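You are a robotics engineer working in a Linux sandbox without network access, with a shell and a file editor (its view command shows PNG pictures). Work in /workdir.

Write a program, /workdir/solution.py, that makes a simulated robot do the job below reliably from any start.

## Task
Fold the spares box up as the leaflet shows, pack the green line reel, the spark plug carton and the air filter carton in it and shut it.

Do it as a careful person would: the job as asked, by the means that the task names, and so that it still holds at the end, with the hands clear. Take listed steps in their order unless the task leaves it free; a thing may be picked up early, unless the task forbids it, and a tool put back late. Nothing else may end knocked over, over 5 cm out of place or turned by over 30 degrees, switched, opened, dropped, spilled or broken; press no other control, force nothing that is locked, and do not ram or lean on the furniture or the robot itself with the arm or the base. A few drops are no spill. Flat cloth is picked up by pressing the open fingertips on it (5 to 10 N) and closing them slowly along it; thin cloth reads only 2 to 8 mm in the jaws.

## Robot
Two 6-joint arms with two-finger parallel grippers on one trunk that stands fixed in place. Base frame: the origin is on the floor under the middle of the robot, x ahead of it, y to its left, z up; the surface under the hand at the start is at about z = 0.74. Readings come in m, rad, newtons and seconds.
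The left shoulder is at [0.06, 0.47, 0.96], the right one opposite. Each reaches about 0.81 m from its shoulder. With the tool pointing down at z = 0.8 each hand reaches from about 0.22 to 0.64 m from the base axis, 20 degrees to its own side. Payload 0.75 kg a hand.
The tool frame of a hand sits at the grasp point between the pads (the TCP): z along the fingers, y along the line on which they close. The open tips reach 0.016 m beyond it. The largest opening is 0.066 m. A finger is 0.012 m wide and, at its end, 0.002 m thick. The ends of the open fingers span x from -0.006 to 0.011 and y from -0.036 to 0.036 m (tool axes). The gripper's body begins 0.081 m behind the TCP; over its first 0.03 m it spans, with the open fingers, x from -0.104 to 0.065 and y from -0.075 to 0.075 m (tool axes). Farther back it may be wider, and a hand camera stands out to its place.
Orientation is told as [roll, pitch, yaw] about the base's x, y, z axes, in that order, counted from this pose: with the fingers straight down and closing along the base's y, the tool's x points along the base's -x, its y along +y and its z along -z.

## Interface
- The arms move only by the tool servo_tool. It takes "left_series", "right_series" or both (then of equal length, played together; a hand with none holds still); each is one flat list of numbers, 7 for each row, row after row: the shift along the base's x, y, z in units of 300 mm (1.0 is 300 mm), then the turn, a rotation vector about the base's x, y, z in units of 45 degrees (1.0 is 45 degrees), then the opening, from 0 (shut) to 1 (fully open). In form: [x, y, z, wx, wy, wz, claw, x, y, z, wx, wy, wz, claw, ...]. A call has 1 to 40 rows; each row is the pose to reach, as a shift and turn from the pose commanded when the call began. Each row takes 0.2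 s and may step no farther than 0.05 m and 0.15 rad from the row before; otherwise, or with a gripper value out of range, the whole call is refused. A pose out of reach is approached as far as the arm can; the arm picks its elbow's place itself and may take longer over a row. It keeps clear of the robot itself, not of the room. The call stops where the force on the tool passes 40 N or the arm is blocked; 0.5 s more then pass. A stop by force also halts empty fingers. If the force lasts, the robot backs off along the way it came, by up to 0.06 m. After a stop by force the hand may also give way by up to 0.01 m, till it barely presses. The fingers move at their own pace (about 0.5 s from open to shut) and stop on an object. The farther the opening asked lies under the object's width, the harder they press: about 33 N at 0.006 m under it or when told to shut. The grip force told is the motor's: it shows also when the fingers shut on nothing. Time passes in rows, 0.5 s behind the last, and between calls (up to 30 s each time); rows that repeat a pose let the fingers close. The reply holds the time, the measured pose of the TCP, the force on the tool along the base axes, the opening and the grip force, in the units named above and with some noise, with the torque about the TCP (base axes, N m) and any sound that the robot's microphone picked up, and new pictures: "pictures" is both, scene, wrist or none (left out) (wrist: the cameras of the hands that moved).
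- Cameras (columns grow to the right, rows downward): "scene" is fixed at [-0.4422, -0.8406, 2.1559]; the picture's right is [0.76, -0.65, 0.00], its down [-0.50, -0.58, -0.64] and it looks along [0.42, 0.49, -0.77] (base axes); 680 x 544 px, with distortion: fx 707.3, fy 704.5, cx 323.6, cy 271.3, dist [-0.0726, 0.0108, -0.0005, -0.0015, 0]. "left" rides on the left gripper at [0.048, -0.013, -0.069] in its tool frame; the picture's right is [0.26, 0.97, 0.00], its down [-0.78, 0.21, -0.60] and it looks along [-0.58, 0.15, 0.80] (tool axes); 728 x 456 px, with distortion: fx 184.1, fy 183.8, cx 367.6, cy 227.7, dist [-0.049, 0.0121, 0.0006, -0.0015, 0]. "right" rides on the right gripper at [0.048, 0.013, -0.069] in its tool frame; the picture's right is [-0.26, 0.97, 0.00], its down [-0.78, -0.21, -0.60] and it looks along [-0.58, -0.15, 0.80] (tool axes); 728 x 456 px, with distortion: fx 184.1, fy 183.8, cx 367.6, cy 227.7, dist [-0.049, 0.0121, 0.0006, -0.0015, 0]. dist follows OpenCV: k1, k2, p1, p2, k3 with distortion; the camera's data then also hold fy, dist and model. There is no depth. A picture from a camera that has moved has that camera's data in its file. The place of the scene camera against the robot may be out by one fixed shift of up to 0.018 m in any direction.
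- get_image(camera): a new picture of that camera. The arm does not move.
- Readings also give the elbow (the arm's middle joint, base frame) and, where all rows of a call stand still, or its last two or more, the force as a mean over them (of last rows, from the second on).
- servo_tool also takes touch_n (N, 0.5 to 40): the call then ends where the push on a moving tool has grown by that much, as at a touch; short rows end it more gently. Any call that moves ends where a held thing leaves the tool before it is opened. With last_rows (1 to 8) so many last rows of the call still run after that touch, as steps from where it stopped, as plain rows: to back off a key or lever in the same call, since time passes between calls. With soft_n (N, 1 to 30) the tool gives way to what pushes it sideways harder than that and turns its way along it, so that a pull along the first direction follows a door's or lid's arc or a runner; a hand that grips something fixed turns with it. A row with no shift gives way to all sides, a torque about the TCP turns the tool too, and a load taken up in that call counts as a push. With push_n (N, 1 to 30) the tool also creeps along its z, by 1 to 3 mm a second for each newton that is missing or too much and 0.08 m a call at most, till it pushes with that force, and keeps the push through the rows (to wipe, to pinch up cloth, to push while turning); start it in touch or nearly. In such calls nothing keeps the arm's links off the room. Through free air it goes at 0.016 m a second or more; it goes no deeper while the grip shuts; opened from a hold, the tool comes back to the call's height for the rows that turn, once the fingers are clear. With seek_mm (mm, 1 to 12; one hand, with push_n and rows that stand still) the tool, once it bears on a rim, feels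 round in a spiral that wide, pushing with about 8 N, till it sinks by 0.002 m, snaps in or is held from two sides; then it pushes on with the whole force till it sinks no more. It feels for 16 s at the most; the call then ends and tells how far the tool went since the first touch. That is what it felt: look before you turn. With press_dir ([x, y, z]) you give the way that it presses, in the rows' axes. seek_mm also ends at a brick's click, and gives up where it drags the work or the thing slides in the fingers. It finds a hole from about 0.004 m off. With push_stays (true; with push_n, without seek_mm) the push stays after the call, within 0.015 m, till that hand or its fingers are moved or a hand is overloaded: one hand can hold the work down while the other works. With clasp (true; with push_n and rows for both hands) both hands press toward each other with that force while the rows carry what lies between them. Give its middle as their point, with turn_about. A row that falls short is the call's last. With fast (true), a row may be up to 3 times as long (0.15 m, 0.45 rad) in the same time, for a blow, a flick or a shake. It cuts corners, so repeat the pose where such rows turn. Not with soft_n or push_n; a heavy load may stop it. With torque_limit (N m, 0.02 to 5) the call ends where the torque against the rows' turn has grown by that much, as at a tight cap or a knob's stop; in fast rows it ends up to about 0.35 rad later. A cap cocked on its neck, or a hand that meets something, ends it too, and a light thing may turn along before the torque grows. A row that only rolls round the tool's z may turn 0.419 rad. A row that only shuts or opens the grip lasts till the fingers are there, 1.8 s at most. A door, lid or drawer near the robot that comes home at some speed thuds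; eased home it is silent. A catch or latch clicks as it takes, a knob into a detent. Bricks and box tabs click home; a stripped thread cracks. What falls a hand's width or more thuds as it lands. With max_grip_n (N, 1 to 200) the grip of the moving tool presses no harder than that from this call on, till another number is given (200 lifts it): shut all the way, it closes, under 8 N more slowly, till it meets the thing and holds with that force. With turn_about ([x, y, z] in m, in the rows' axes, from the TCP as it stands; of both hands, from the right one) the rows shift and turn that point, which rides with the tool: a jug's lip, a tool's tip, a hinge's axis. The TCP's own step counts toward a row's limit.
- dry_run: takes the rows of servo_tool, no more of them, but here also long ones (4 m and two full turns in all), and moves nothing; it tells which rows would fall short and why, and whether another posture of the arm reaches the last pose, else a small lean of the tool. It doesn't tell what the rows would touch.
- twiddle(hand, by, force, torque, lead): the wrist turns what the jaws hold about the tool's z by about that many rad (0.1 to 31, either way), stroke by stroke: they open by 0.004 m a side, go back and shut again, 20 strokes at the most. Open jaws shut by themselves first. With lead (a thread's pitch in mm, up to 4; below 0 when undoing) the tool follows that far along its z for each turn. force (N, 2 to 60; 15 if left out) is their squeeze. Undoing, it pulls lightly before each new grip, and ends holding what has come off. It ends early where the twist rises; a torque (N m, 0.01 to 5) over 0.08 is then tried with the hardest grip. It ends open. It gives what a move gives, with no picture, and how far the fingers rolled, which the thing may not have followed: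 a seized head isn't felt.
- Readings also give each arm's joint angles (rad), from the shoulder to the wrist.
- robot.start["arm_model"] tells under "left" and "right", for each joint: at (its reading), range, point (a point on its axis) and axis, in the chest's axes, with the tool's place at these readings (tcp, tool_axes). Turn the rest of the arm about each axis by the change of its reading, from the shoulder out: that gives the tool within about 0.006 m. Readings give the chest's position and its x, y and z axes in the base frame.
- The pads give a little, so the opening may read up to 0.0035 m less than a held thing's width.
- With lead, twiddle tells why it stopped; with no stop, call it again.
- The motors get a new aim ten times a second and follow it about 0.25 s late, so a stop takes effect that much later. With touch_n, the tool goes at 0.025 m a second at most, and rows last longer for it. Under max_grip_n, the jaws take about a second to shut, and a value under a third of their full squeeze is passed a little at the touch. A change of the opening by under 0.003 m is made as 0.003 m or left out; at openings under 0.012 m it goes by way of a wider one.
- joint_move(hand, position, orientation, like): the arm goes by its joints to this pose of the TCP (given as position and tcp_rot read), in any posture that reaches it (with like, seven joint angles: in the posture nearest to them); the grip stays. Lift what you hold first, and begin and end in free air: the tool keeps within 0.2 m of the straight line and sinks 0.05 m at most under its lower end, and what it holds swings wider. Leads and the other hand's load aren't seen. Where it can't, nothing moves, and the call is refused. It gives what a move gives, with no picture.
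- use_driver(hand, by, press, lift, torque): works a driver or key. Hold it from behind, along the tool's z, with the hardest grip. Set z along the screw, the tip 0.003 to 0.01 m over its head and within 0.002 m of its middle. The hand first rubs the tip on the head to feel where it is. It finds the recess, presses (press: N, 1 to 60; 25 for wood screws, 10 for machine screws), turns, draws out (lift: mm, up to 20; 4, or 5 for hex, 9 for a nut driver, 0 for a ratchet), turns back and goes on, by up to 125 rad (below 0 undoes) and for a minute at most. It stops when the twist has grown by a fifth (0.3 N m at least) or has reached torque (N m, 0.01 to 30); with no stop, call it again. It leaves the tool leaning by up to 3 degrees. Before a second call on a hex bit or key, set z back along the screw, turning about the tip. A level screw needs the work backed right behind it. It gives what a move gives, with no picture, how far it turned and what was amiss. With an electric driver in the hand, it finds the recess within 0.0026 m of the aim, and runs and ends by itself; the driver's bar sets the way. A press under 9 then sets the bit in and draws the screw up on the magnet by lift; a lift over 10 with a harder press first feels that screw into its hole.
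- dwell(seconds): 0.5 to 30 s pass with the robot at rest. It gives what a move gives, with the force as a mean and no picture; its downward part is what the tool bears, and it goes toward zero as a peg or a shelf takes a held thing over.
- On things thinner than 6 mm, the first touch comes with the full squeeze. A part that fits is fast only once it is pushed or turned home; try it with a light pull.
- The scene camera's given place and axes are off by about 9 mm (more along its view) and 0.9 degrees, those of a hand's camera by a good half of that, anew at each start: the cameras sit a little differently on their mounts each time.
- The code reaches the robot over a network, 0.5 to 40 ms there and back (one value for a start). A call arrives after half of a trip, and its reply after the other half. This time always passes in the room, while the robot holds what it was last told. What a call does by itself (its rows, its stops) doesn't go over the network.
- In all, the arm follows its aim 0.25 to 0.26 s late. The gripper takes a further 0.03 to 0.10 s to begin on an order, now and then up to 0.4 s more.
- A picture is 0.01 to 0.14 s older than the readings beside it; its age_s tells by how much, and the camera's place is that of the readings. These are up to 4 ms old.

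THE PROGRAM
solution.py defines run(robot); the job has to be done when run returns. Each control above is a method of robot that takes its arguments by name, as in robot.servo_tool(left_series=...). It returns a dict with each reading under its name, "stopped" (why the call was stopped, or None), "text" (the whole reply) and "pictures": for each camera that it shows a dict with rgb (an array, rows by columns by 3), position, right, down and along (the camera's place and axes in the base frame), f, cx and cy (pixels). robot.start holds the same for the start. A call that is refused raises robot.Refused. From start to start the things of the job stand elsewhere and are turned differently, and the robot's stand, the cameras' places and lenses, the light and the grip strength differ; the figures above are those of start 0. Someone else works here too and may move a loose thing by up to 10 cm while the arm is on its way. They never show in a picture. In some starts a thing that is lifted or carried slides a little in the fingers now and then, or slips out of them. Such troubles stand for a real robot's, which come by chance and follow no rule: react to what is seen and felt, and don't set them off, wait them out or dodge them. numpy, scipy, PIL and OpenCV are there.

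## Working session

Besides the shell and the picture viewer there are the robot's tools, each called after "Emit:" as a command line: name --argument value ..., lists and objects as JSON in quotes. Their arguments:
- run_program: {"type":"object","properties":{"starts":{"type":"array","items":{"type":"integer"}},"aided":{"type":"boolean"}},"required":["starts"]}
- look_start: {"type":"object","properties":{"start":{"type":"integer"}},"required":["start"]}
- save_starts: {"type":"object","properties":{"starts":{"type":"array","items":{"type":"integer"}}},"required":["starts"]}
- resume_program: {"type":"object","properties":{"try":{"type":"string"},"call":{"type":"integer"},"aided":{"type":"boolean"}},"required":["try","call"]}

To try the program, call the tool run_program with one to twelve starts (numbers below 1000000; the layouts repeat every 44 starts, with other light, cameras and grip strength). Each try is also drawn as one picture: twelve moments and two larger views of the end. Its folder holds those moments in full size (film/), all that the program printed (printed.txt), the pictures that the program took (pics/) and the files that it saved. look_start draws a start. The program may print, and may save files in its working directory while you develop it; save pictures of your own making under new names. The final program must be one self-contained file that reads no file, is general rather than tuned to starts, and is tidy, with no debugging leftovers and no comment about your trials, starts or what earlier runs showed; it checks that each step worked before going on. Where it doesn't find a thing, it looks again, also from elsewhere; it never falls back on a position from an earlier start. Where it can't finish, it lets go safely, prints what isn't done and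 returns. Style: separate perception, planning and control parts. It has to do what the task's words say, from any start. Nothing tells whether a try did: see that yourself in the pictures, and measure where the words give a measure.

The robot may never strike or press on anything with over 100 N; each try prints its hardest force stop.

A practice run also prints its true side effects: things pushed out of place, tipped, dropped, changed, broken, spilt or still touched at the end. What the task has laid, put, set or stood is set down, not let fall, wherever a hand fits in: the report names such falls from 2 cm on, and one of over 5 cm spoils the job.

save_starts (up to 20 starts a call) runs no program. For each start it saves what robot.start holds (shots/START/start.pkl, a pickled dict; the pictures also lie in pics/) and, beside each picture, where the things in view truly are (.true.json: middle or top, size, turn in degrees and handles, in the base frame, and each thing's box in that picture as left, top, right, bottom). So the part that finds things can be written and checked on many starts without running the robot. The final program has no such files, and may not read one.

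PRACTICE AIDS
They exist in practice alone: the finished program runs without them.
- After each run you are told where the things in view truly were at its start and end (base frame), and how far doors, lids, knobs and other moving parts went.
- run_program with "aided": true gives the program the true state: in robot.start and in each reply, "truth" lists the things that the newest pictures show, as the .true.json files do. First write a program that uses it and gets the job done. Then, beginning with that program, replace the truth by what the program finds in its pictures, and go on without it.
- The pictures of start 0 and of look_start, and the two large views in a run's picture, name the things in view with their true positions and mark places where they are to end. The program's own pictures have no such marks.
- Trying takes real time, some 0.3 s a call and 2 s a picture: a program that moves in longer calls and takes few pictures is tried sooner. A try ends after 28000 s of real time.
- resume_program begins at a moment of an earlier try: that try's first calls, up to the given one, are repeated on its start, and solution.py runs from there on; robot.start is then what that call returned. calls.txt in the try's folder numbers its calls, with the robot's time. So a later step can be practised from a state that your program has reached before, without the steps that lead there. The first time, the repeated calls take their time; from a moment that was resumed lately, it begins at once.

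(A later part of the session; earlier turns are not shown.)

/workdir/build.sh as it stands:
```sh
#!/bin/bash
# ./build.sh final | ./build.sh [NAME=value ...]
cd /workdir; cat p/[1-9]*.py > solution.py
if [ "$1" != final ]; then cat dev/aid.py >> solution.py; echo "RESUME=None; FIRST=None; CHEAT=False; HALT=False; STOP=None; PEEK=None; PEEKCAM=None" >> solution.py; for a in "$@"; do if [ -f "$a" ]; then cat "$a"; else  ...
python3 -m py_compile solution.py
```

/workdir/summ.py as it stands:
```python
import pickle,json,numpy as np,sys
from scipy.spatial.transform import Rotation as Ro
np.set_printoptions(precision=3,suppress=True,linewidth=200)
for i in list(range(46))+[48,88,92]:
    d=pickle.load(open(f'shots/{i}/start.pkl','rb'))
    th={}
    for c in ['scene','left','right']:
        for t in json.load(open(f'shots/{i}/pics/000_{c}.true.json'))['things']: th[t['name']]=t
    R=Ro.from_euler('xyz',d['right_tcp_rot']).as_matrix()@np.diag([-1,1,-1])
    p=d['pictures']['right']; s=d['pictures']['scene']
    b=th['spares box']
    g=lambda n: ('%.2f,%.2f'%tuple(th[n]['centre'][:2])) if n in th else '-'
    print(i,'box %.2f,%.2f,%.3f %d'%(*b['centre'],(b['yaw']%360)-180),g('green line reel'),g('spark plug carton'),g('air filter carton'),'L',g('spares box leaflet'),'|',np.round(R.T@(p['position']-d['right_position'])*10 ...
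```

```bash
cd /workdir && cat p/4_control.py
```

```text
# ======================================================================================================
# Control: the arms
# ======================================================================================================

Row = namedtuple('Row', 'aim width posture')


class Arm:
    """Keeps track of one arm, and turns wanted postures into commands that make up for friction and sag."""

    SLACK = vec(5, 10.5, 8, 3.3, 2.6, 6.3) * 1e-3
    SAG, SAG_RANGE = vec(0, -15, -8, 1, 0, 0) * 1e-3, vec(8, 16, 16, 10, 10, 10) * 1e-3

    def __init__(self, hand, start):
        self.hand, self.kinematics = hand, Kinematics(start, hand)
        self.read(start)
        self.command, self.aim, self.opening = self.pose, self.q, min(self.width, FULL_OPENING)
        self.heading, self.sag = np.zeros(6), self.SAG
        self.astray = True

    def read(self, reply):
        turn = Rotation.from_euler('xyz', reply[self.hand + '_tcp_rot']).as_matrix()
        self.pose = frame(turn @ TOOL_DOWN, reply[self.hand + '_position'])
        self.q = self.kinematics.solve(self.pose, np.array(reply[self.hand + '_joint angles'])[Kinematics.USED])[0]
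        self.width, self.load = reply[self.hand + '_width'] / MM, reply[self.hand + '_contact_force'][2]

    def path(self, targets, joint_error, step, turn):
        """The rows that lead through ways given in the base frame. A push takes the aim beyond the posture."""
        kinematics, rows = self.kinematics, []
        q, pose, width, wound = self.aim, kinematics.forward(self.aim), self.opening, self.aim - self.q
        for target in targets:
            goal, miss = kinematics.posture(target.pose, q + joint_error)
            if miss > 0.006:
                raise Trouble(f'the {self.hand} hand cannot reach far enough')
            goal_wound = kinematics.wind_up(goal, target.force)
            goal = goal - joint_error + goal_wound
            goal_pose, start, change = kinematics.forward(goal), q, np.abs(goal - q)
            (distance, angle), by_joints = gap(pose, goal_pose), change[5] > 0.8
            angle = max(angle, change[5] + by_joints * change[:5].max())
            count = int(np.ceil(max(1, distance / step, angle / turn)))
            for share in np.arange(1, count + 1) / count:
                blend, straight = mix(start, goal, share), between(pose, goal_pose, share)
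                turned = kinematics.forward(blend) if by_joints else straight
                q = kinematics.solve(frame(turned[:3, :3], straight[:3, 3]), blend)[0]
                rows.append(Row(q, mix(width, target.width, share), q - mix(wound, goal_wound, share)))
            pose, width, wound = goal_pose, target.width, goal_wound
        return rows

    def still(self):
        return Row(self.aim, self.opening, self.q)

    def pushing(self, force):
        """Rows that leave a hand where it touches something, and bring its push to this force."""
        goal = self.q + self.kinematics.wind_up(self.q, force)
        return [Row(mix(self.aim, goal, share), self.opening, self.q) for share in sweep(0, 1, 0.2)]

    def series(self, rows):
        """The numbers for servo_tool; the arm is then taken to be at the last row."""
        numbers, origin = [], self.command
        for aim, width, _ in rows:
            self.heading = np.clip(self.heading + (aim - self.aim) / 1.5e-3, -1, 1)
            self.aim, self.opening, self.command = aim, width, self.command_for(aim)
            numbers += [*(self.command[:3, 3] - origin[:3, 3]) / 0.3,
                        *rotvec(self.command[:3, :3] @ origin[:3, :3].T) / (np.pi / 4), width / FULL_OPENING]
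        return [float(number) for number in numbers]

    def command_for(self, q):
        return self.kinematics.forward(q + self.sag + self.SLACK * self.heading)

    def learn_sag(self, before):
        """After a move through free air, joints that slid, or stuck short of their aim, tell their sag."""
        error = self.q - self.aim
        telling = ((self.q - before) * self.heading > 1.5e-3) | (error * self.heading < 0)
        sag = self.sag - 0.5 * telling * (np.abs(self.heading) > 0.9) * np.clip(error, -0.02, 0.02)
        self.sag = np.clip(sag, self.SAG - self.SAG_RANGE, self.SAG + self.SAG_RANGE)


class Rig:
    """Both arms and their cameras. Ways are in the box frame unless another base is given."""

    WORLD = np.eye(4)

    def __init__(self, robot):
        self.robot, self.belief, self.table, self.holder, self.clicks = robot, Belief(), None, None, 0
        self.arms = {hand: Arm(hand, robot.start) for hand in HANDS}
        self.cameras = {hand: Camera(hand, arm.kinematics, robot.start['pictures'][hand], arm.pose)
                        for hand, arm in self.arms.items()}

    def call(self, method, hands, **arguments):
        """Calls the robot. If it stops short, the hands' commanded poses are no longer known exactly."""
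        try:
            reply = getattr(self.robot, method)(**arguments)
        except self.robot.Refused as refusal:
            problem = str(refusal)
        else:
            problem = reply['stopped'] or ('a pose is out of reach' if 'out of reach' in reply['text'] else None)
            self.clicks += str(reply.get('heard')).count('click')
            for arm in self.arms.values():
                arm.read(reply)
                if reply['stopped']:
                    arm.command, arm.astray = arm.pose, True
        if problem:
            for hand in hands:
                self.arms[hand].astray = True
            raise Slipped(problem) if 'left the tool' in problem else Trouble(problem)

    def dwell(self, seconds):
        self.call('dwell', (), seconds=seconds)

    def picture(self, hand):
        return View(self.robot.get_image(camera=hand)['pictures'][hand], self.cameras[hand], self.arms[hand].q)

    def look(self, *hands, outcomes=(), credit=0):
        views = [self.picture(hand) for hand in hands]
        self.belief = track_box(self.belief, views, self.table, outcomes, credit)
        return views

    def tool(self, hand):
        arm = self.arms[hand]
        return arm.kinematics.forward(arm.q + self.belief.joint_error(hand))

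    def tip(self, hand, finger=0):
        """A fingertip's place in the box frame."""
        point = TIP + vec(0, finger * self.arms[hand].width / 2, 0) * MM
        return apply(inverse(self.belief.box) @ self.tool(hand), point) / MM

    def move(self, ways, base=None, step=30, turn=0.11, free=False, loose=False, hold=None, **options):
        """Takes each hand through its ways, by so many mm and rad a row. Free says that it touches nothing, loose
        that the card may slip from between the fingers. Hold is a new force for the hand that holds the box."""
        base = self.belief.box if base is None else base
        paths = {hand: self.arms[hand].path([in_frame(base, target) for target in targets],
                                            self.belief.joint_error(hand), step * MM, turn)
                 for hand, targets in ways.items()}
        if hold is not None:
            paths[self.holder] = self.arms[self.holder].pushing(base[:3, :3] @ hold)
        count = max(map(len, paths.values()))
        paths = {hand: rows + rows[-1:] * (count - len(rows)) for hand, rows in paths.items()}
        self.keep_apart(paths, count)
        first = 0
        while first < count:
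            before = {hand: self.arms[hand].q for hand in paths}
            series = {hand + '_series': self.arms[hand].series(rows[first:first + 40]) for hand, rows in paths.items()}
            try:
                self.call('servo_tool', paths, pictures='none', **series, **options)
                first += 40
            except Slipped as stop:
                if not loose:
                    raise
                row = int(re.search(r'row (\d+)', str(stop))[1])
                paths = {hand: paths.get(hand, [arm.still()] * count) for hand, arm in self.arms.items()}
                paths = {hand: rows + rows[-1:] for hand, rows in paths.items()}
                first, count = first + row, count + 1
            for hand in paths if free else ():
                self.arms[hand].learn_sag(before[hand])

    def keep_apart(self, paths, count):
        def bulk(hand, row):
            arm = self.arms[hand]
            _, width, posture = paths[hand][row] if hand in paths else arm.still()
            return arm_spheres(arm.kinematics, posture + self.belief.joint_error(hand), width)

        gaps = [clearance(bulk('left', row), bulk('right', row)) for row in range(count)]
        if min(gaps) < min(gaps[0], 0) - 0.003:
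            raise Trouble('the hands would meet')

    def settle(self, hand, target, base=None):
        """Moves through free air, and makes up for what the hand falls short."""
        goal, arm = (self.belief.box if base is None else base) @ target.pose, self.arms[hand]
        self.move({hand: [target]}, base, free=True)
        for _ in range(2):
            distance, angle = gap(self.tool(hand), goal)
            if distance < 0.8 * MM and angle < 0.008:
                break
            arm.aim, arm.heading = arm.q, np.zeros(6)
            self.move({hand: [target]}, base, free=True)

    def set_fingers(self, hand, width, rows=3, **options):
        arm = self.arms[hand]
        arm.opening = width
        series = {hand + '_series': arm.series([arm.still()] * rows)}
        self.call('servo_tool', [hand], pictures='none', **series, **options)
        return arm.width

    def jump(self, hand, q):
        """Goes to a posture by the joints, which also makes the commanded pose known."""
        arm = self.arms[hand]
        command, like = arm.command_for(q), np.zeros(7)
        like[Kinematics.USED] = q
        self.call('joint_move', [hand], hand=hand, position=command[:3, 3].tolist(), like=like.tolist(),
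                  orientation=Rotation.from_matrix(command[:3, :3] @ TOOL_DOWN).as_euler('xyz').tolist())
        arm.command, arm.aim, arm.astray = command, q, False

    def land(self, ways, base=None):
        """Brings each hand down on what lies under its way, until it bears on it."""
        self.move({hand: [raised(target, 11)] for hand, target in ways.items()}, base, free=True)
        for height in (3, -1, -5):
            self.move({hand: [raised(target, height)] for hand, target in ways.items()}, base, step=5)
            ways = {hand: target for hand, target in ways.items() if self.arms[hand].load < 7}
            if not ways:
                break

    def press(self, hand, target):
        """Comes down on the card and holds it there until the hand is sent to rest."""
        self.land({hand: target})
        self.holder = hand
        for share in (0.6, 1):
            self.move({}, hold=target.force * share)

    def here(self, hand):
        return Way(self.tool(hand), self.arms[hand].opening, np.zeros(3))

    def let_go(self, *hands, height=75):
        """Eases the hands' push and takes them straight up."""
        self.holder = None if self.holder in hands else self.holder
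        self.move({hand: [raised(self.here(hand), z) for z in (2, 2, height)] for hand in hands}, self.WORLD, step=20)
        for hand in hands:
            if self.arms[hand].astray:
                self.jump(hand, self.arms[hand].q)

    def lift(self, hand, height=75, width=None):
        """Goes straight up from wherever the hand is commanded to be."""
        arm = self.arms[hand]
        arm.opening = arm.opening if width is None else width
        self.holder = None if hand == self.holder else self.holder
        rows = [(0, 0, z * MM / 0.3, 0, 0, 0, arm.opening / FULL_OPENING) for z in (0, 0, *sweep(0, height, 25))]
        self.call('servo_tool', [hand], pictures='none', **{hand + '_series': np.ravel(rows).tolist()})
        arm.heading = np.sign(np.linalg.solve(arm.kinematics.jacobian(arm.q)[1], vec(0, 0, 1, 0, 0, 0)))
        self.jump(hand, arm.q)

    def is_low(self, hand):
        return apply(self.arms[hand].pose, TIP)[2] < TABLE + 0.1

    def rest(self, *hands, focus=0):
        for hand in hands:
            if self.arms[hand].astray:
                self.lift(hand, 75 if self.is_low(hand) else 0)
            if hand == self.holder:
                self.let_go(hand)
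            self.move({hand: [rest_way(hand, self.belief.place, focus)]}, self.WORLD, free=True, max_grip_n=200)

    def arrive(self, hand, hover, outcomes=()):
        """Goes to a place over the box and looks at it from there."""
        for _ in range(2):
            box = self.belief.box
            self.move({hand: [hover]}, free=True)
            self.look(hand, outcomes=outcomes)
            shift = gap(box @ hover.pose, self.belief.box @ hover.pose)[0]
            if shift > 0.035:
                raise Trouble('the box has moved')
            if shift < 0.012:
                break
```

```bash
cd /workdir && cat p/5_job.py; cat dev/aid.py
```

```text
# ======================================================================================================
# Control: the job
# ======================================================================================================

class Job:
    """Folds, packs and shuts; each step is checked by sight and is tried again if it fell short."""

    TRIES = 4

    def __init__(self, robot):
        self.rig, self.room, self.spares = Rig(robot), None, {}
        self.folds = {Side: self.bend, Bend: self.bend, Ear: self.swing_ear, FrontWall: self.roll_front,
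                      BackWall: self.raise_back}

    @property
    def angles(self):
        return self.rig.belief.angles

    def tasks(self):
        """What is to be done, in order: a name, and an action that takes the number of earlier tries."""
        tasks = [('finding the box and the spares', self.survey), ('making room for the box', self.clear_table)]
        for k, step in enumerate(FOLDS):
            tasks.append((f'folding the {step.name}', lambda tries, k=k: self.fold(FOLDS[k:], tries)))
        for name in SLOTS:
            tasks.append((f'packing the {name}', lambda tries, name=name: self.pack(name)))
        return tasks + [('shutting the box', self.shut)]

    def carry_out(self, tasks):
        for k, (_, action) in enumerate(tasks):
            for tries in range(self.TRIES):
                try:
                    action(tries)
                    break
                except Trouble as trouble:
                    reason = trouble
                    self.withdraw()
            else:
                print(f'Not done ({reason}):', ', '.join(name for name, _ in tasks[k:]))
                return

    def withdraw(self):
        """Lets go and takes both hands clear, the one that does not hold the box down first."""
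        rig = self.rig
        for hand in sorted(HANDS, key=lambda hand: hand == rig.holder) * 2:
            arm = rig.arms[hand]
            try:
                if hand != rig.holder and rig.is_low(hand):
                    rig.lift(hand, width=min(arm.width + 14, FULL_OPENING))
                rig.rest(hand)
            except Trouble:
                continue
        rig.belief.unsettle()

    # Looking about

    def survey(self, tries):
        rig, views = self.rig, {hand: [] for hand in HANDS}
        for far in (0, 1):
            for hand in sorted(HANDS, key=lambda hand: -OWN_SIDE[hand] * rig.arms[hand].pose[1, 3]):
                arm, target = rig.arms[hand], raised(survey_way(hand, far), 20 * tries)
                if arm.astray:
                    rig.jump(hand, arm.kinematics.posture(target.pose, arm.q)[0])
                rig.move({hand: [target]}, rig.WORLD, free=True)
            for hand in HANDS:
                views[hand].append(rig.picture(hand))
        if min(rig.cameras[hand].calibrate(views[hand]) for hand in HANDS) < 0.82 - 0.1 * tries:
            raise Trouble('the fingers are not to be made out')
        views = views['right'] + views['left']
        anywhere = grid(np.arange(0.26, 0.58, 0.015), np.arange(-0.38, 0.14, 0.015), np.radians(np.arange(-180, 180, 7.5)))
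        belief, support = locate_box(Belief(), views[:2] + views[2:3], anywhere)
        if support < 250:
            raise Trouble('the box is not to be seen')
        rig.table = TableMap(belief, views)
        rig.belief, self.room = belief, Room(rig.table, {hand: arm.kinematics for hand, arm in rig.arms.items()})
        self.spares = {}
        self.spot_spares(views)
        for name in set(SLOTS) - set(self.spares):
            self.seek(name)
        rig.table.discount(self.spares)

    def spot_spares(self, views, names=SLOTS):
        """Notes the spares that these pictures show whole, and returns their names."""
        seen = []
        for name in names:
            sightings = [see_spare(self.rig.belief, view, name, self.rig.table) for view in views]
            place, misfit = min(filter(None, sightings), key=lambda sighting: sighting[1], default=(None, 1))
            if misfit < 3.5 * MM:
                self.spares[name] = place
                seen.append(name)
        return seen

    def seek(self, name):
        """Looks for a spare from one place after another."""
        for x, y, z in ((330, 200, 200), (440, 200, 200), (270, 120, 200), (380, 300, 220), (480, 90, 200), (380, 50, 230)):
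            self.rig.move({'left': [way((x, y, TABLE / MM + z), stance(lean=-10), FULL_OPENING)]}, Rig.WORLD, free=True)
            if self.spot_spares([self.rig.picture('left')], [name]):
                return
        raise Trouble(f'the {name} is not to be seen')

    # Moving things

    def carry(self, name, targets, height):
        """Takes a spare and sets it down in one of the frames that targets(carrier) offers."""
        rig = self.rig

        def plan():
            carrier = Carrier(self.room, rig.belief, self.spares)
            return carrier.plan(name, targets(carrier))

        carry = plan()
        for hover in (85, 30):
            for _ in range(3):
                if carry is None:
                    return False
                before = self.spares[name]
                rig.move({'left': [raised(carry.grip, hover, FULL_OPENING)]}, before, free=True)
                if not self.spot_spares([rig.picture('left')], [name]):
                    if hover == 30:
                        break
                    self.seek(name)
                self.spares[name] = nearest_alike(name, self.spares[name], before)
                shift, turn = gap(before, self.spares[name])
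                if shift < 0.012 and turn < 0.15:
                    break
                rig.move({'left': [raised(carry.grip, 85, FULL_OPENING)]}, before, free=True)
                carry = plan()
            else:
                raise Trouble(f'the {name} keeps moving')
        self.pick_up(name, carry)
        self.put_down(name, carry, height)
        return True

    def pick_up(self, name, carry):
        rig = self.rig
        rig.settle('left', raised(carry.grip, 22), self.spares[name])
        rig.move({'left': [carry.grip]}, self.spares[name], step=8)
        if abs(rig.set_fingers('left', 0, 6, max_grip_n=7) - carry.size) > 5:
            raise Trouble(f'the {name} is not between the fingers')

    def put_down(self, name, carry, height):
        rig, held = self.rig, carry.grip._replace(width=0)
        start, end = in_frame(self.spares[name], held), in_frame(carry.target, held)
        rig.move({'left': [raised(start, height), raised(end, height)]}, rig.WORLD, step=20, free=True)
        if rig.arms['left'].width < carry.size - 6:
            raise Trouble(f'the {name} slipped out')
        rig.settle('left', raised(end, height), rig.WORLD)
        rig.move({'left': [raised(end, 12)]}, rig.WORLD, step=12)
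        rig.move({'left': [raised(end, -2)]}, rig.WORLD, step=4)
        self.spares[name] = carry.target
        width = min(carry.size + 10, FULL_OPENING)
        rig.set_fingers('left', width, max_grip_n=200)
        rig.move({'left': [raised(end, 25, width), raised(end, 85, width)]}, rig.WORLD, step=15)

    def park(self, name, line):
        if not self.carry(name, lambda carrier: carrier.parking_frames(name, line), 35):
            raise Trouble(f'there is no way to move the {name}')

    def clear_table(self, tries):
        """Moves the spares that lie where the box has to go."""
        rig = self.rig
        line = self.room.front_line(FOLDS, self.angles, rig.belief.place) + 0.07
        rig.rest('right')
        for _ in range(6):
            rig.rest('left')
            self.spot_spares(rig.look('left', 'right'))
            in_the_way = [name for name, place in self.spares.items() if place[1, 3] < line]
            if not in_the_way:
                return
            self.park(max(in_the_way, key=lambda name: self.spares[name][1, 3]), line + 0.01)
        raise Trouble('the spares stay in the way')

    def drag(self, place):
        """Slides the box to a place with one fingertip of each hand, stretch by stretch."""
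        rig, spots = self.rig, drag_spots(self.angles)
        goal = level_frame(*place, rig.belief.box[2, 3])
        stances = {hand: self.room.drag_stance(hand, np.array([apply(box, spot * MM) for box in (rig.belief.box, goal)]))
                   for hand, spot in spots.items()}

        def on_spot(hand):
            return way(apply(rig.belief.box, spots[hand] * MM) / MM, stances[hand])

        def tips():
            return {hand: apply(rig.tool(hand), TIP) for hand in HANDS}

        for hand in HANDS:
            rig.arrive(hand, in_frame(inverse(rig.belief.box), raised(on_spot(hand), 75, 40)))
        rig.land({hand: on_spot(hand) for hand in HANDS}, rig.WORLD)
        box, pressure = rig.belief.box, -UP * 12
        rig.move({hand: [way(tip / MM, stances[hand], force=pressure)] for hand, tip in tips().items()}, rig.WORLD, step=5)
        spots = {hand: apply(inverse(box), tip) for hand, tip in tips().items()}
        travel = max(np.linalg.norm(apply(goal, spot) - apply(box, spot)) for spot in spots.values())
        for k, share in enumerate([*sweep(0, 1, 0.035 / travel), 1, 1]):
            ways, shorts = {}, []
            for hand, tip in tips().items():
                arm, short = rig.arms[hand], (apply(between(box, goal, share), spots[hand]) - tip) * (1, 1, 0)
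                pull = arm.kinematics.push(arm.q, arm.aim) * (1, 1, 0) if k else 4 * unit(short)
                ways[hand] = [way((tip + short) / MM, stances[hand], force=np.clip(pull, -9, 9) + pressure)]
                shorts.append(np.linalg.norm(short))
            if max(shorts) > 0.004:
                rig.move(ways, rig.WORLD, step=10)
        rig.let_go(*HANDS)
        rig.belief.expect_place(place)
        rig.rest(*HANDS)
        rig.look(*HANDS)

    # Folding

    def fold(self, steps, tries):
        rig, step = self.rig, steps[0]
        if tries:
            rig.rest(*HANDS, focus=step.focus)
            rig.look(*HANDS, outcomes=step.outcomes())
            if step.done(self.angles):
                return
        for _ in range(3):
            place = self.room.place_for(steps, self.angles, rig.belief.place, self.spares)
            if place is None:
                break
            self.drag(place)
        holder, target = step.hold
        rig.arrive(holder, raised(target, max(80 - apply(target.pose, TIP)[2] / MM, 50)))
        rig.press(holder, target)
        rig.belief.unsettle()
        self.folds[type(step)](step, tries)
        rig.rest(step.hand, holder, focus=step.focus)
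        self.check(step)

    def check(self, step):
        self.rig.belief.unsettle()
        self.spot_spares(self.rig.look(*HANDS, outcomes=step.outcomes(), credit=350))
        if not step.done(self.angles):
            raise Trouble(f'the {step.name} sprang back')

    def flick(self, step):
        """Lifts the panel's edge until a finger gets under it, harder each time."""
        rig, hand = self.rig, step.hand
        rig.arrive(hand, step.hover())
        for push in (15, 17, 19, 21, None):
            distance, height = edge = step.edge(self.angles)
            if height > step.ENOUGH:
                return
            if push is None:
                raise Trouble('an edge will not lift')
            rig.settle(hand, step.at(distance + 5, height + 8))
            for depth in (0.5, 4.5):
                if rig.arms[hand].load < 11:
                    rig.move({hand: [step.at(distance + 4, -depth)]}, step=4)
            floor = max(rig.tip(hand, step.finger)[2], -4)
            rig.move({hand: step.preload(distance, floor, push)}, step=8, hold=step.counter(push))
            touch = vec(step.place_of(rig.tip(hand, step.finger))[0], floor)
            if touch[0] > distance - 15:
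                rig.move({hand: step.lifting(edge, touch, push)}, step=8)
            rig.move({hand: step.leaving()}, step=15, hold=step.counter(0))
            rig.belief.unsettle()
            rig.arrive(hand, step.hover(), step.lifted_outcomes())

    def bend(self, step, tries):
        rig, peak = self.rig, min(step.peak + 6 * tries, 176)
        self.flick(step)
        distance, height = step.edge(self.angles)
        rig.settle(step.hand, step.at(distance + 7, height + 8))
        rig.move({step.hand: step.sweep_over(self.angles, peak)}, step=8, hold=step.counter(5))
        rig.dwell(5)
        rig.move({step.hand: step.let_go(peak)})

    def swing_ear(self, step, tries):
        rig, hand, peak = self.rig, step.hand, min(step.peak + 5 * tries, 174)
        rig.arrive(hand, raised(step.at(self.angles[step.side], max(self.angles[step.crease], 8), step.OPENING), 55))
        side, angle, free = self.angles[step.side], max(self.angles[step.crease], 8), step.result[step.crease]
        rig.settle(hand, step.at(side, angle, step.OPENING))
        if not 0.8 < rig.set_fingers(hand, 0) < 7:
            raise Trouble('an ear is not between the fingers')
        side = np.clip(side, 84, 89)
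        rig.move({hand: [step.at(side, a) for a in sweep(angle, peak, 7)]}, turn=0.135)
        rig.dwell(4)
        loose = step.at(side, free, 25)
        rig.move({hand: [step.at(side, a) for a in sweep(peak, free, 7)] + [loose] * 3 + [raised(loose, 55)]}, turn=0.135)

    def crease_front(self, step):
        rig = self.rig
        if step.edge(self.angles)[1] < 16:
            self.flick(step)
        rig.arrive('left', step.reaching(self.angles)[0])
        angles = self.angles
        rig.settle('left', step.reaching(angles)[0])
        rig.move({'left': step.reaching(angles)[1:]}, step=7)
        if not 0.8 < rig.set_fingers('left', 0) < 7:
            raise Trouble('the inner wall is not between the fingers')
        rig.move({'left': step.creasing()}, step=8, turn=0.13)
        rig.dwell(2)
        rig.move({'left': step.releasing()}, step=15)
        rig.belief.expect_angles(step.creased_outcomes()[0])
        rig.belief.unsettle()

    def roll_front(self, step, tries):
        rig = self.rig
        if not step.is_creased(self.angles):
            self.crease_front(step)
        rig.arrive('left', step.entry(self.angles)[0], step.creased_outcomes())
        if not step.is_creased(self.angles):
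            raise Trouble('the front wall is not creased')
        rig.settle('left', step.entry(self.angles)[1])
        rig.move({'left': step.rise(self.angles) + step.roll()}, step=7, loose=True)
        rig.arms['left'].opening = 0
        rig.move({'left': step.pinch()}, turn=0.05, loose=True)
        if not 6.5 < rig.set_fingers('left', 0, 2, max_grip_n=10) < 12:
            raise Trouble('the front wall is not pinched double')
        rig.belief.expect_angles(step.bent(90, 60, 119))
        rig.let_go('right', height=90)
        self.latch_front(step)

    def latch_front(self, step):
        """The right hand presses on the ridge until the tabs click, and on after the left one has let go."""
        rig = self.rig
        rig.arrive('right', step.on_ridge(85, width=50))
        rig.settle('right', step.on_ridge(57))
        clicks, press = rig.clicks, 6

        def may_press():
            return press < 58 and rig.arms['right'].load < 33 and rig.tip('right')[2] > 38

        while rig.clicks == clicks and may_press():
            press += 4
            rig.move({'right': [step.on_ridge(47, press)] * 2}, step=6)
        rig.set_fingers('left', 24, max_grip_n=200)
        for more in (4, 8, 12):
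            if may_press():
                rig.move({'right': [step.on_ridge(47, press + more)] * 2}, step=6)
        rig.move({'right': [step.on_ridge(47), step.on_ridge(90)]}, step=15)
        rig.rest('right')
        rig.lift('left')

    def raise_back(self, step, tries):
        rig = self.rig
        if self.angles['lid'] < 18:
            rig.arrive('right', step.on_flap(self.angles, self.angles['lid'], 40, 70))
            angles = self.angles
            rig.settle('right', step.on_flap(angles, angles['lid'], 22))
            if not 0.8 < rig.set_fingers('right', 0) < 7:
                raise Trouble('the flap is not between the fingers')
            rig.move({'right': step.lift(angles)}, step=15)
            rig.dwell(3)
            rig.move({'right': step.lower(angles)}, step=20)
            rig.belief.expect_angles({'back': 1, 'lid': 23})
        rig.move({'right': step.round_lid(self.angles)}, free=True)
        rig.move({'right': step.creep_under(self.angles)}, step=10)
        rig.move({'right': step.lever()}, step=6)
        rig.dwell(4)
        rig.move({'right': step.let_go() + step.round_lid(step.result)[::-1]}, step=20)

    # Packing and shutting

    def pack(self, name):
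        rig = self.rig
        for _ in range(3):
            rig.rest('left')
            if name not in self.spot_spares(rig.look(*HANDS)):
                self.seek(name)
            if is_packed(rig.belief.box, name, self.spares[name]):
                return
            if not self.carry(name, lambda carrier: [slot_frame(rig.belief.box, name)], 62):
                self.park(name, rig.belief.place[1] + 0.15)
        raise Trouble(f'the {name} is not in the box')

    def shut(self, tries):
        rig, step = self.rig, Shut()
        rig.look(*HANDS, outcomes=step.outcomes())
        if step.done(self.angles):
            return
        rig.arrive('left', step.guide(110, 70, 45, 40))
        rig.settle('left', step.guide(82, 40, 52, 16))
        rig.move({'left': [step.guide(72.5, 40, 52, 16)]}, step=4)
        rig.move({'right': [step.approach(self.angles, 70)]}, free=True)
        rig.settle('right', step.approach(self.angles, 8))
        rig.move({'right': step.swing(self.angles)}, step=5)
        rig.move({'left': [step.guide(72.5, 40, 30, 17)]}, turn=0.08, loose=True)
        for tilt, lid, press in ((18, 63, 1), (18, 69, 4), (24, 75, 8), (28, 82, 12), (30, 86, 16), (30, 88, 20)):
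            rig.move({'left': [step.guide(72.5, 40, tilt, 15 + tilt / 15)], 'right': [step.pressing(lid, press)] * 3},
                     step=3, turn=0.05, loose=True)
            if lid > 80 and step.is_down(rig.tip('right'), 81):
                break
        else:
            raise Trouble('the flap does not go in')
        rig.move({'left': [step.guide(82, 46, 40, 17), step.guide(95, 60, 40, 17)]}, step=6, loose=True)
        rig.move({'right': [step.pressing(91, 12)] * 2}, step=5)
        if not step.is_down(rig.tip('right'), 85):
            raise Trouble('the flap rests on the front wall')
        rig.move({'left': [step.guide(80, 75, 30), step.on_top(70)]})
        rig.move({'left': [step.on_top(48, 12)] * 3}, step=5)
        rig.move({'right': [step.pressing(91, 0), raised(step.pressing(91, 0), 60)]}, step=15)
        rig.move({'left': [step.on_top(48), step.on_top(100)]}, step=10)
        rig.rest(*HANDS)
        rig.dwell(5)
        self.check(step)


def run(robot):
    job = Job(robot)
    job.carry_out(job.tasks())


# ---- development layer (never part of the final program)
import pickle, time, traceback, os, re
np.set_printoptions(precision=1, suppress=True, linewidth=200)
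ALIAS={}
class D:
    t=0; n=0; ang={}; things={}; task=''; looks=[]; snaps={}; log=None; fresh=set(); rig=None; pics=0
def dlog(*a):
    print('%4d %6.1f'%(D.n,D.t),*a,file=D.log,flush=True)
def say(*a):
    dlog(*a); print(D.n,*a)
def tname(n):
    n=n[11:]; w='far ' if n.startswith('left') else 'near ' if n.startswith('right') else ''
    if w: n=n.split(' ',1)[1]
    return w+{'front wall':'front','wall top':'top','inner wall':'inner','back wall':'back','lid flap':'flap','lid wing':'wing'}.get(n,n)
def short(n): return ''.join(w[0] for w in n.split()).upper() if ' ' in n else n
class Proxy:
    def __init__(s,r): s.r=r; s.Refused=r.Refused; s.start=r.start
    def __getattr__(s,m):
        def f(**a):
            try: r=getattr(s.r,m)(**a)
            except s.Refused as e: D.n+=1; dlog(m,'REFUSED',str(e)[:300]); raise
            D.n+=1; D.t=r.get('t',D.t); D.fresh=set(); was=dict(D.ang)
            for x in r.get('truth') or []:
                D.things[x['name']]=x
                if 'now' in x: D.ang[tname(x['name'])]=x['now']; D.fresh.add(tname(x['name']))
            src='>'.join('%s:%d'%(f.name,f.lineno) for f in traceback.extract_stack()[:-1] if f.name not in('f','call','<lambda>','run','<module>','wrapped','move','carry_out','fold') and 'solution' in f.filename)
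            if m=='get_image': D.raw=r['pictures'][a['camera']]; D.pics+=1
            else:
                hs=[h for h in HANDS if h+'_series' in a or a.get('hand')==h]
                dlog(m[:5],src[-36:],*['%s n%d w%.1f F%s'%(h[0],len(a.get(h+'_series',[]))//7,r[h+'_width']*1000,np.round(r[h+'_contact_force']))+(' tip%s'%np.round(apply(inverse(D.rig.belief.box)@D.rig.arms[h].kinematics.forward(np.array(r[h+'_joint angles'])[Kinematics.USED]+D.rig.belief.joint_error(h)),TIP)*1000) if D.rig else '') for h in hs],r.get('heard') or '',' '.join('%s=%.0f'%(short(k),v) for k,v in D.ang.items() if abs(v-was.get(k,0))>.7))
                if r['stopped']: say('STOP',src[-30:],r['stopped'][11:85])
                if r.get('heard'): say('heard',r['heard'])
                for l in r['text'].split('\n'):
                    if 'out of reach' in l: say('REACH',src[-40:],l[:200])
                if PEEK and re.search(PEEK,src):
                    before=dict(D.ang); fresh=set()
                    for c in PEEKCAM or hs[-1:] or ['right']:
                        p=s.get_image(camera=c)['pictures'][c]['rgb'][...,::-1]; cv2.imwrite('peek%03d_%s.jpg'%(D.n,c),p if c=='scene' else p[::-1,::-1]); fresh|=D.fresh
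                    dlog('   peek',true_box(),' '.join('%s=%.0f'%(short(k),D.ang[k]) for k in CREASES if k in fresh and abs(D.ang[k]-before.get(k,0))>.7))
            return r
        return f
def true_box():
    x=D.things.get('spares box'); return None if x is None else (*x['centre'][:2],(x['yaw']+360)%360-180,x['tilt'])
_picture=Rig.picture
def picture(s,hand):
    v=_picture(s,hand); p=dict(D.raw); p['rgb']=cv2.imencode('.png',np.ascontiguousarray(p['rgb']))[1]
    v.rec=dict(n=D.n,hand=hand,q=v.q,pic=p,ang=dict(D.ang),fresh=set(D.fresh),box=true_box(),things={k:x for k,x in D.things.items() if k in SIZES},task=D.task,
               belief=(s.belief.mean.copy(),s.belief.cov.copy()),arms={h:(a.q,a.width) for h,a in s.arms.items()})
    D.looks.append(('pic',v.rec)); return v
Rig.picture=picture
_track=track_box
def track_box(belief,views,table,outcomes=(),*more,**kw):
    rec=dict(ns=[v.rec['n'] for v in views],prior=(belief.mean.copy(),belief.cov.copy()),outcomes=list(outcomes),task=D.task,more=(more,kw)); D.looks.append(('look',rec))
    fresh=set().union(*[v.rec['fresh'] for v in views])
    if outcomes and not set(outcomes[0])<=fresh:
        n=D.n; D.rig.robot.get_image(camera='scene'); fresh|=D.fresh
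    rec['ang']=dict(D.ang); rec['fresh']=fresh; rec['box']=true_box()
    try: b=_track(belief,views,table,outcomes,*more,**kw)
    except Trouble:
        say('LOST',true_box(),belief.place,' '.join('%s %.0f/%.0f'%(short(k),belief.angles[k],D.ang[k]) for k in fresh if abs(belief.angles[k]-D.ang[k])>4))
        if not CHEAT: raise
        b=belief.copy(); b.expect_angles({k:D.ang[k] for k in fresh},1); T=true_box(); b.expect_place((*T[:2],np.radians(T[2])))
        for v in views: b.fit(v)
    rec['post']=(b.mean.copy(),b.cov.copy()); T=true_box()
    if T:
        e=np.r_[(b.place[:2]-T[:2])*1000,(np.degrees(b.place[2])-T[2]+180)%360-180]
        bad={k for k in fresh if abs(b.angles[k]-D.ang[k])>(6 if not outcomes or k not in outcomes[0] else 4)}
        dlog('look',''.join(v.camera.hand[0] for v in views),T,'err',e,' '.join('%s %.0f/%.0f'%(short(k),b.angles[k],D.ang[k]) for k in CREASES if k in fresh and(abs(b.angles[k]-D.ang[k])>2.5 or outcomes and k in outcomes[0])))
        bad2={k for k in bad if abs(b.angles[k]-D.ang[k])>15 and outcomes and k in outcomes[0]}
        if bad2 or np.abs(e[:2]).max()>20 or abs(e[2])>5: say('off',np.round(e),' '.join('%s %.0f/%.0f'%(short(k),b.angles[k],D.ang[k]) for k in bad2))
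        if CHEAT and bad: b.expect_angles({k:D.ang[k] for k in bad},1)
    return b
_drag=Job.drag
def drag(s,place):
    _drag(s,place); say('drag to %.3f %.3f %.0f'%(*place[:2],np.degrees(place[2])),'err',np.round((s.rig.belief.place-place)*(1000,1000,57.3)))
Job.drag=drag
def snapshot(job):
    r=job.rig
    return pickle.dumps(dict(n=D.n,t=D.t,start=D.start,ang=D.ang,things=D.things,arms={h:{k:v for k,v in a.__dict__.items() if k!='kinematics'} for h,a in r.arms.items()},
        cams={h:(c.mount,c.table_tint) for h,c in r.cameras.items()},belief=(r.belief.mean,r.belief.cov),table=r.table and r.table.__dict__,clicks=r.clicks,holder=r.holder,
        job={k:v for k,v in job.__dict__.items() if k not in('rig','room','folds')}))
def restore(job,S):
    for a in S['arms'].values(): a['sag']=np.clip(a['sag'],Arm.SAG-Arm.SAG_RANGE,Arm.SAG+Arm.SAG_RANGE)
    r=job.rig; D.n,D.t,D.ang,D.things=S['n'],S['t'],S['ang'],S['things']; r.clicks=S['clicks']; r.holder=S.get('holder'); job.__dict__.update(S['job'])
    for h in HANDS: r.arms[h].__dict__.update(S['arms'][h]); r.cameras[h].mount,r.cameras[h].table_tint=S['cams'][h]
    r.belief.mean,r.belief.cov=S['belief']; r.table=TableMap.__new__(TableMap); r.table.__dict__.update(S['table']); job.room=Room(r.table,{h:a.kinematics for h,a in r.arms.items()})
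def run(robot):
    D.log=open('dev.txt','w'); robot=Proxy(robot); S=None; D.looks=[]; D.snaps={}; D.n=0; D.ang={}; D.things={}
    if RESUME:
        snaps={k:pickle.loads(v) for k,v in pickle.load(open('/workdir/runs/%s/snaps.pkl'%RESUME,'rb')).items()}; t=robot.start.get('t')
        first=max((k for k in snaps if snaps[k]['t']<t+.4 and k[0]!='end'),key=lambda k:snaps[k]['t']); S=snaps[first]; print('resumed',first,S['t'],t); now=robot.start; robot.start=S['start']
    D.start={k:v for k,v in robot.start.items() if k!='pictures'}; D.start['pictures']={h:{k:v for k,v in p.items() if k!='rgb'} for h,p in robot.start['pictures'].items()}
    job=Job(robot); D.rig=job.rig
    if S:
        restore(job,S)
        if t>S['t']+.5:
            first=first[0],1; D.n=FIRST or D.n
            for a in job.rig.arms.values(): a.read(now); a.command,a.aim,a.astray,a.opening=a.pose,a.q,True,min(a.width,66)
            job.withdraw()
    def wrap(name,action):
        def wrapped(tries):
            D.task=name; D.snaps[name,tries]=snapshot(job); dlog('==',name,tries); n,t=D.n,D.t; before=dict(D.ang)
            if STOP and STOP in name: raise SystemExit
            try: action(tries+(S is not None and name==first[0])*first[1])
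            except Trouble as e:
                say('TROUBLE',name[-14:],tries,str(e)[:60],'>'.join('%s:%d'%(f.name,f.lineno) for f in traceback.extract_tb(e.__traceback__)[2:])[-60:])
                if HALT: raise SystemExit
                raise
            finally:
                T=true_box()
                say('%s@%d %ds'%(name.replace('folding the ','').replace('packing the ','')[:14],n,D.t-t),'%.3f %.3f %.0f'%T[:3] if T else '',' '.join('%s=%.0f'%(short(k),v) for k,v in D.ang.items() if abs(v-before.get(k,0))>2.5))
        return name,wrapped
    tasks=[wrap(*t) for t in job.tasks()]
    if S: tasks=tasks[[n for n,_ in tasks].index(ALIAS.get(first[0],first[0])):]
    try: job.carry_out(tasks)
    except SystemExit: pass
    finally:
        D.snaps['end',0]=snapshot(job); pickle.dump(D.snaps,open('snaps.pkl','wb')); pickle.dump(D.looks,open('looks.pkl','wb'))
        say('END t=%d pics=%d'%(D.t,D.pics))
```

```bash
cd /workdir && ./build.sh && cp -r p p_085 && python3 summ.py | head -50
```

```text
0 box 0.33,-0.17,0.741 0 0.23,0.17 0.31,0.19 0.42,0.14 L 0.62,-0.18 | [ 48.  12. -69.] f184 (456, 728) sc [-0.4 -0.8  2.2] 707 Ly0.18 Ry-0.10 -0.47 0.9599
1 box 0.39,-0.22,0.741 -18 0.29,0.06 0.41,0.10 0.50,0.07 L 0.64,-0.23 | [ 48.  14. -70.] f184 (456, 728) sc [-0.  -0.1  1.7] 681 Ly0.13 Ry-0.20 -0.47 0.9601
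2 box 0.46,-0.16,0.741 13 0.35,0.19 0.46,0.20 0.53,0.20 L - | [ 47.  13. -70.] f184 (456, 728) sc [0.1 0.9 1.6] 707 Ly0.12 Ry-0.09 -0.47 0.9601
3 box 0.39,-0.12,0.741 -14 0.26,0.18 0.36,0.14 0.45,0.20 L - | [ 47.  12. -68.] f184 (456, 728) sc [ 0.2 -0.7  1.5] 570 Ly0.15 Ry-0.11 -0.47 0.96
4 box 0.34,-0.10,0.741 13 0.26,0.16 0.34,0.19 0.42,0.15 L - | [ 49.  13. -70.] f184 (456, 728) sc [ 0.1 -1.   1.6] 707 Ly0.14 Ry-0.10 -0.47 0.9599
5 box 0.39,-0.16,0.741 -13 0.27,0.21 0.40,0.19 0.47,0.13 L - | [ 48.  13. -69.] f184 (456, 728) sc [-0.4 -0.8  1.6] 707 Ly0.12 Ry-0.18 -0.47 0.9602
6 box 0.39,-0.12,0.741 -20 0.28,0.15 0.36,0.17 0.49,0.15 L - | [ 48.  14. -69.] f184 (456, 728) sc [-0.4  0.5  1.6] 707 Ly0.14 Ry-0.15 -0.47 0.96
7 box 0.44,-0.12,0.741 -10 0.31,0.16 0.46,0.10 0.52,0.15 L - | [ 48.  12. -70.] f184 (456, 728) sc [0.  0.4 1.5] 618 Ly0.20 Ry-0.11 -0.47 0.96
8 box 0.42,-0.16,0.741 11 0.35,0.20 0.45,0.17 0.54,0.20 L - | [ 48.  12. -69.] f184 (456, 728) sc [ 0.3 -0.8  1.4] 584 Ly0.17 Ry-0.14 -0.47 0.9598
9 box 0.37,-0.20,0.741 4 0.29,0.11 0.37,0.15 0.46,0.12 L - | [ 48.  12. -70.] f184 (456, 728) sc [-0.1  0.3  1.5] 707 Ly0.08 Ry-0.24 -0.47 0.96
10 box 0.33,-0.23,0.741 -8 0.24,0.12 0.33,0.11 0.40,0.08 L 0.60,-0.23 | [ 48.  13. -69.] f184 (456, 728) sc [-0.2  0.3  1.5] 625 Ly0.08 Ry-0.18 -0.47 0.96
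11 box 0.33,-0.07,0.741 -10 0.23,0.14 0.34,0.21 0.44,0.18 L - | [ 48.  12. -69.] f184 (456, 728) sc [-0.5 -0.7  1.6] 707 Ly0.18 Ry-0.08 -0.47 0.96
12 box 0.41,-0.18,0.741 7 0.31,0.11 0.40,0.14 0.46,0.08 L - | [ 47.  12. -69.] f184 (456, 728) sc [-0.2  0.7  1.6] 707 Ly0.19 Ry-0.20 -0.47 0.9599
13 box 0.38,-0.20,0.741 -13 0.28,0.15 0.37,0.10 0.46,0.10 L 0.64,-0.17 | [ 47.  12. -70.] f184 (456, 728) sc [-0.1  0.3  1.5] 658 Ly0.15 Ry-0.19 -0.47 0.9598
14 box 0.48,-0.18,0.741 11 0.39,0.09 0.50,0.06 0.59,0.06 L - | [ 48.  13. -69.] f184 (456, 728) sc [0.  0.7 1.8] 575 Ly0.77 Ry-0.16 -0.47 0.9598
15 box 0.49,-0.14,0.741 -4 0.36,0.17 0.50,0.16 0.57,0.15 L - | [ 49.  13. -69.] f184 (456, 728) sc [ 0.4 -0.8  1.4] 557 Ly0.21 Ry-0.12 -0.47 0.96
16 box 0.37,-0.25,0.741 14 0.31,0.04 0.39,0.03 0.46,0.04 L - | [ 47.  14. -70.] f184 (456, 728) sc [ 0.3 -0.9  1.4] 596 Ly0.09 Ry-0.22 -0.47 0.96
17 box 0.49,-0.26,0.741 4 0.36,0.05 0.46,0.11 0.59,0.07 L - | [ 48.  13. -69.] f184 (456, 728) sc [ 0.3 -1.2  1.6] 707 Ly0.06 Ry-0.34 -0.47 0.96
18 box 0.38,-0.14,0.741 10 0.29,0.16 0.36,0.17 0.48,0.14 L - | [ 49.  13. -70.] f184 (456, 728) sc [ 0.1 -1.   1.6] 707 Ly0.13 Ry-0.11 -0.47 0.9601
19 box 0.38,-0.13,0.741 12 0.26,0.17 0.41,0.17 0.47,0.20 L - | [ 47.  12. -69.] f184 (456, 728) sc [ 0.1 -0.8  1.4] 707 Ly0.22 Ry-0.11 -0.47 0.9599
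20 box 0.39,-0.23,0.741 -22 0.30,0.05 0.36,0.06 0.44,0.07 L - | [ 47.  13. -69.] f184 (456, 728) sc [ 0.3 -0.8  1.5] 560 Ly0.04 Ry-0.23 -0.47 0.96
21 box 0.40,-0.12,0.741 6 0.28,0.14 0.39,0.14 0.48,0.14 L - | [ 49.  12. -70.] f184 (456, 728) sc [ 0.2 -0.7  1.4] 601 Ly0.15 Ry-0.08 -0.47 0.9601
22 box 0.35,-0.21,0.741 1 0.26,0.12 0.36,0.16 0.43,0.14 L 0.62,-0.20 | [ 49.  13. -69.] f184 (456, 728) sc [-0.3  0.8  2.1] 707 Ly0.14 Ry-0.20 -0.47 0.9601
23 box 0.50,-0.16,0.741 -13 0.39,0.13 0.47,0.15 0.58,0.12 L - | [ 47.  13. -69.] f184 (456, 728) sc [ 0.4 -0.6  1.6] 532 Ly0.11 Ry-0.15 -0.47 0.9601
24 box 0.43,-0.12,0.741 -28 0.37,0.13 0.46,0.14 0.53,0.10 L - | [ 48.  12. -69.] f184 (456, 728) sc [ 0.4 -0.8  1.4] 599 Ly0.12 Ry-0.14 -0.47 0.9599
25 box 0.46,-0.14,0.741 3 0.32,0.10 0.41,0.12 0.53,0.11 L - | [ 48.  13. -70.] f184 (456, 728) sc [-0.4 -0.8  1.6] 707 Ly0.15 Ry-0.13 -0.47 0.96
26 box 0.39,-0.19,0.741 178 0.31,0.16 0.38,0.15 0.45,0.16 L - | [ 47.  14. -70.] f184 (456, 728) sc [ 0.1 -1.1  1.5] 707 Ly0.10 Ry-0.13 -0.47 0.9599
27 box 0.40,-0.08,0.741 -14 0.31,0.16 0.36,0.16 0.48,0.16 L - | [ 48.  12. -69.] f184 (456, 728) sc [-0.6 -1.1  1.7] 707 Ly0.21 Ry-0.10 -0.47 0.9599
28 box 0.41,-0.16,0.741 -12 0.27,0.16 0.37,0.20 0.46,0.16 L - | [ 48.  13. -69.] f184 (456, 728) sc [-0.2  0.3  1.5] 707 Ly0.23 Ry-0.11 -0.47 0.9599
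29 box 0.32,-0.15,0.741 11 0.26,0.12 0.33,0.11 0.44,0.08 L 0.61,-0.23 | [ 48.  12. -69.] f184 (456, 728) sc [-1.  -1.2  2.1] 707 Ly0.09 Ry-0.22 -0.47 0.96
30 box 0.35,-0.16,0.741 9 0.22,0.15 0.34,0.19 0.44,0.19 L 0.60,-0.16 | [ 47.  12. -69.] f184 (456, 728) sc [-0.2  0.3  1.5] 707 Ly0.25 Ry-0.13 -0.47 0.96
31 box 0.45,-0.17,0.741 -4 0.34,0.14 0.46,0.12 0.54,0.11 L - | [ 47.  13. -70.] f184 (456, 728) sc [-0.   0.4  1.4] 680 Ly0.20 Ry-0.11 -0.47 0.9601
32 box 0.39,-0.20,0.741 -17 0.27,0.10 0.39,0.10 0.46,0.04 L - | [ 48.  12. -69.] f184 (456, 728) sc [-0.1  0.2  1.5] 700 Ly0.09 Ry-0.25 -0.47 0.9599
33 box 0.39,-0.28,0.741 -166 0.27,0.04 0.35,0.08 0.49,0.05 L - | [ 47.  13. -70.] f184 (456, 728) sc [ 0.1 -0.8  1.5] 691 Ly0.01 Ry-0.32 -0.47 0.96
34 box 0.35,-0.17,0.741 -7 0.24,0.09 0.33,0.12 0.43,0.13 L 0.60,-0.24 | [ 47.  13. -69.] f184 (456, 728) sc [-0.3  0.5  1.7] 707 Ly0.15 Ry-0.12 -0.47 0.9599
35 box 0.50,-0.17,0.741 7 0.36,0.16 0.51,0.17 0.57,0.14 L - | [ 47.  12. -69.] f184 (456, 728) sc [ 0.3 -0.7  1.6] 559 Ly0.14 Ry-0.13 -0.47 0.9601
36 box 0.45,-0.13,0.741 -21 0.32,0.11 0.45,0.12 0.51,0.09 L - | [ 47.  12. -69.] f184 (456, 728) sc [ 0.  -0.7  1.3] 574 Ly0.14 Ry-0.13 -0.47 0.96
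37 box 0.46,-0.14,0.741 1 0.34,0.12 0.46,0.10 0.53,0.15 L - | [ 47.  13. -70.] f184 (456, 728) sc [-0.1  0.4  1.3] 707 Ly0.14 Ry-0.14 -0.47 0.9598
38 box 0.44,-0.17,0.741 -10 0.34,0.12 0.42,0.12 0.50,0.14 L - | [ 48.  12. -69.] f184 (456, 728) sc [-0.  -0.8  1.8] 707 Ly0.12 Ry-0.18 -0.47 0.9602
39 box 0.38,-0.15,0.741 -17 0.26,0.14 0.40,0.09 0.48,0.14 L - | [ 48.  13. -69.] f184 (456, 728) sc [-0.3  0.7  2.1] 707 Ly0.22 Ry-0.11 -0.47 0.96
40 box 0.41,-0.24,0.741 10 0.33,0.08 0.45,0.08 0.52,0.04 L - | [ 47.  13. -69.] f184 (456, 728) sc [-0.3 -1.   1.6] 707 Ly0.09 Ry-0.29 -0.47 0.96
41 box 0.33,-0.12,0.741 -6 0.23,0.11 0.30,0.10 0.44,0.15 L 0.59,-0.16 | [ 48.  12. -69.] f184 (456, 728) sc [-0.1  0.5  1.3] 707 Ly0.21 Ry-0.14 -0.47 0.96
42 box 0.39,-0.08,0.741 -18 0.31,0.14 0.39,0.15 0.46,0.19 L - | [ 48.  12. -69.] f184 (456, 728) sc [0.  0.4 1.5] 673 Ly0.22 Ry-0.12 -0.47 0.96
43 box 0.38,-0.15,0.741 5 0.31,0.20 0.39,0.14 0.48,0.14 L 0.65,-0.16 | [ 48.  12. -69.] f184 (456, 728) sc [-0.2  0.3  1.4] 683 Ly0.28 Ry-0.14 -0.47 0.9601
44 box 0.33,-0.17,0.741 0 0.23,0.17 0.31,0.19 0.42,0.14 L 0.62,-0.18 | [ 48.  12. -70.] f184 (456, 728) sc [-0.   0.4  1.6] 588 Ly0.24 Ry-0.13 -0.47 0.96
45 box 0.39,-0.22,0.741 -18 0.29,0.06 0.41,0.10 0.50,0.07 L - | [ 48.  12. -70.] f184 (456, 728) sc [-0.2 -0.9  1.6] 707 Ly0.12 Ry-0.16 -0.47 0.96
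48 box 0.34,-0.10,0.741 13 0.26,0.16 0.34,0.19 0.42,0.15 L - | [ 49.  13. -69.] f184 (456, 728) sc [-0.3  0.4  1.3] 707 Ly0.18 Ry-0.13 -0.47 0.9599
88 box 0.33,-0.17,0.741 0 0.23,0.17 0.31,0.19 0.42,0.14 L 0.62,-0.18 | [ 49.  13. -70.] f184 (456, 728) sc [-0.3 -0.7  1.8] 707 Ly0.15 Ry-0.10 -0.47 0.9599
92 box 0.34,-0.10,0.741 13 0.26,0.16 0.34,0.19 0.42,0.15 L - | [ 47.  13. -69.] f184 (456, 728) sc [-0.3  0.3  1.5] 707 Ly0.29 Ry-0.10 -0.47 0.96
```

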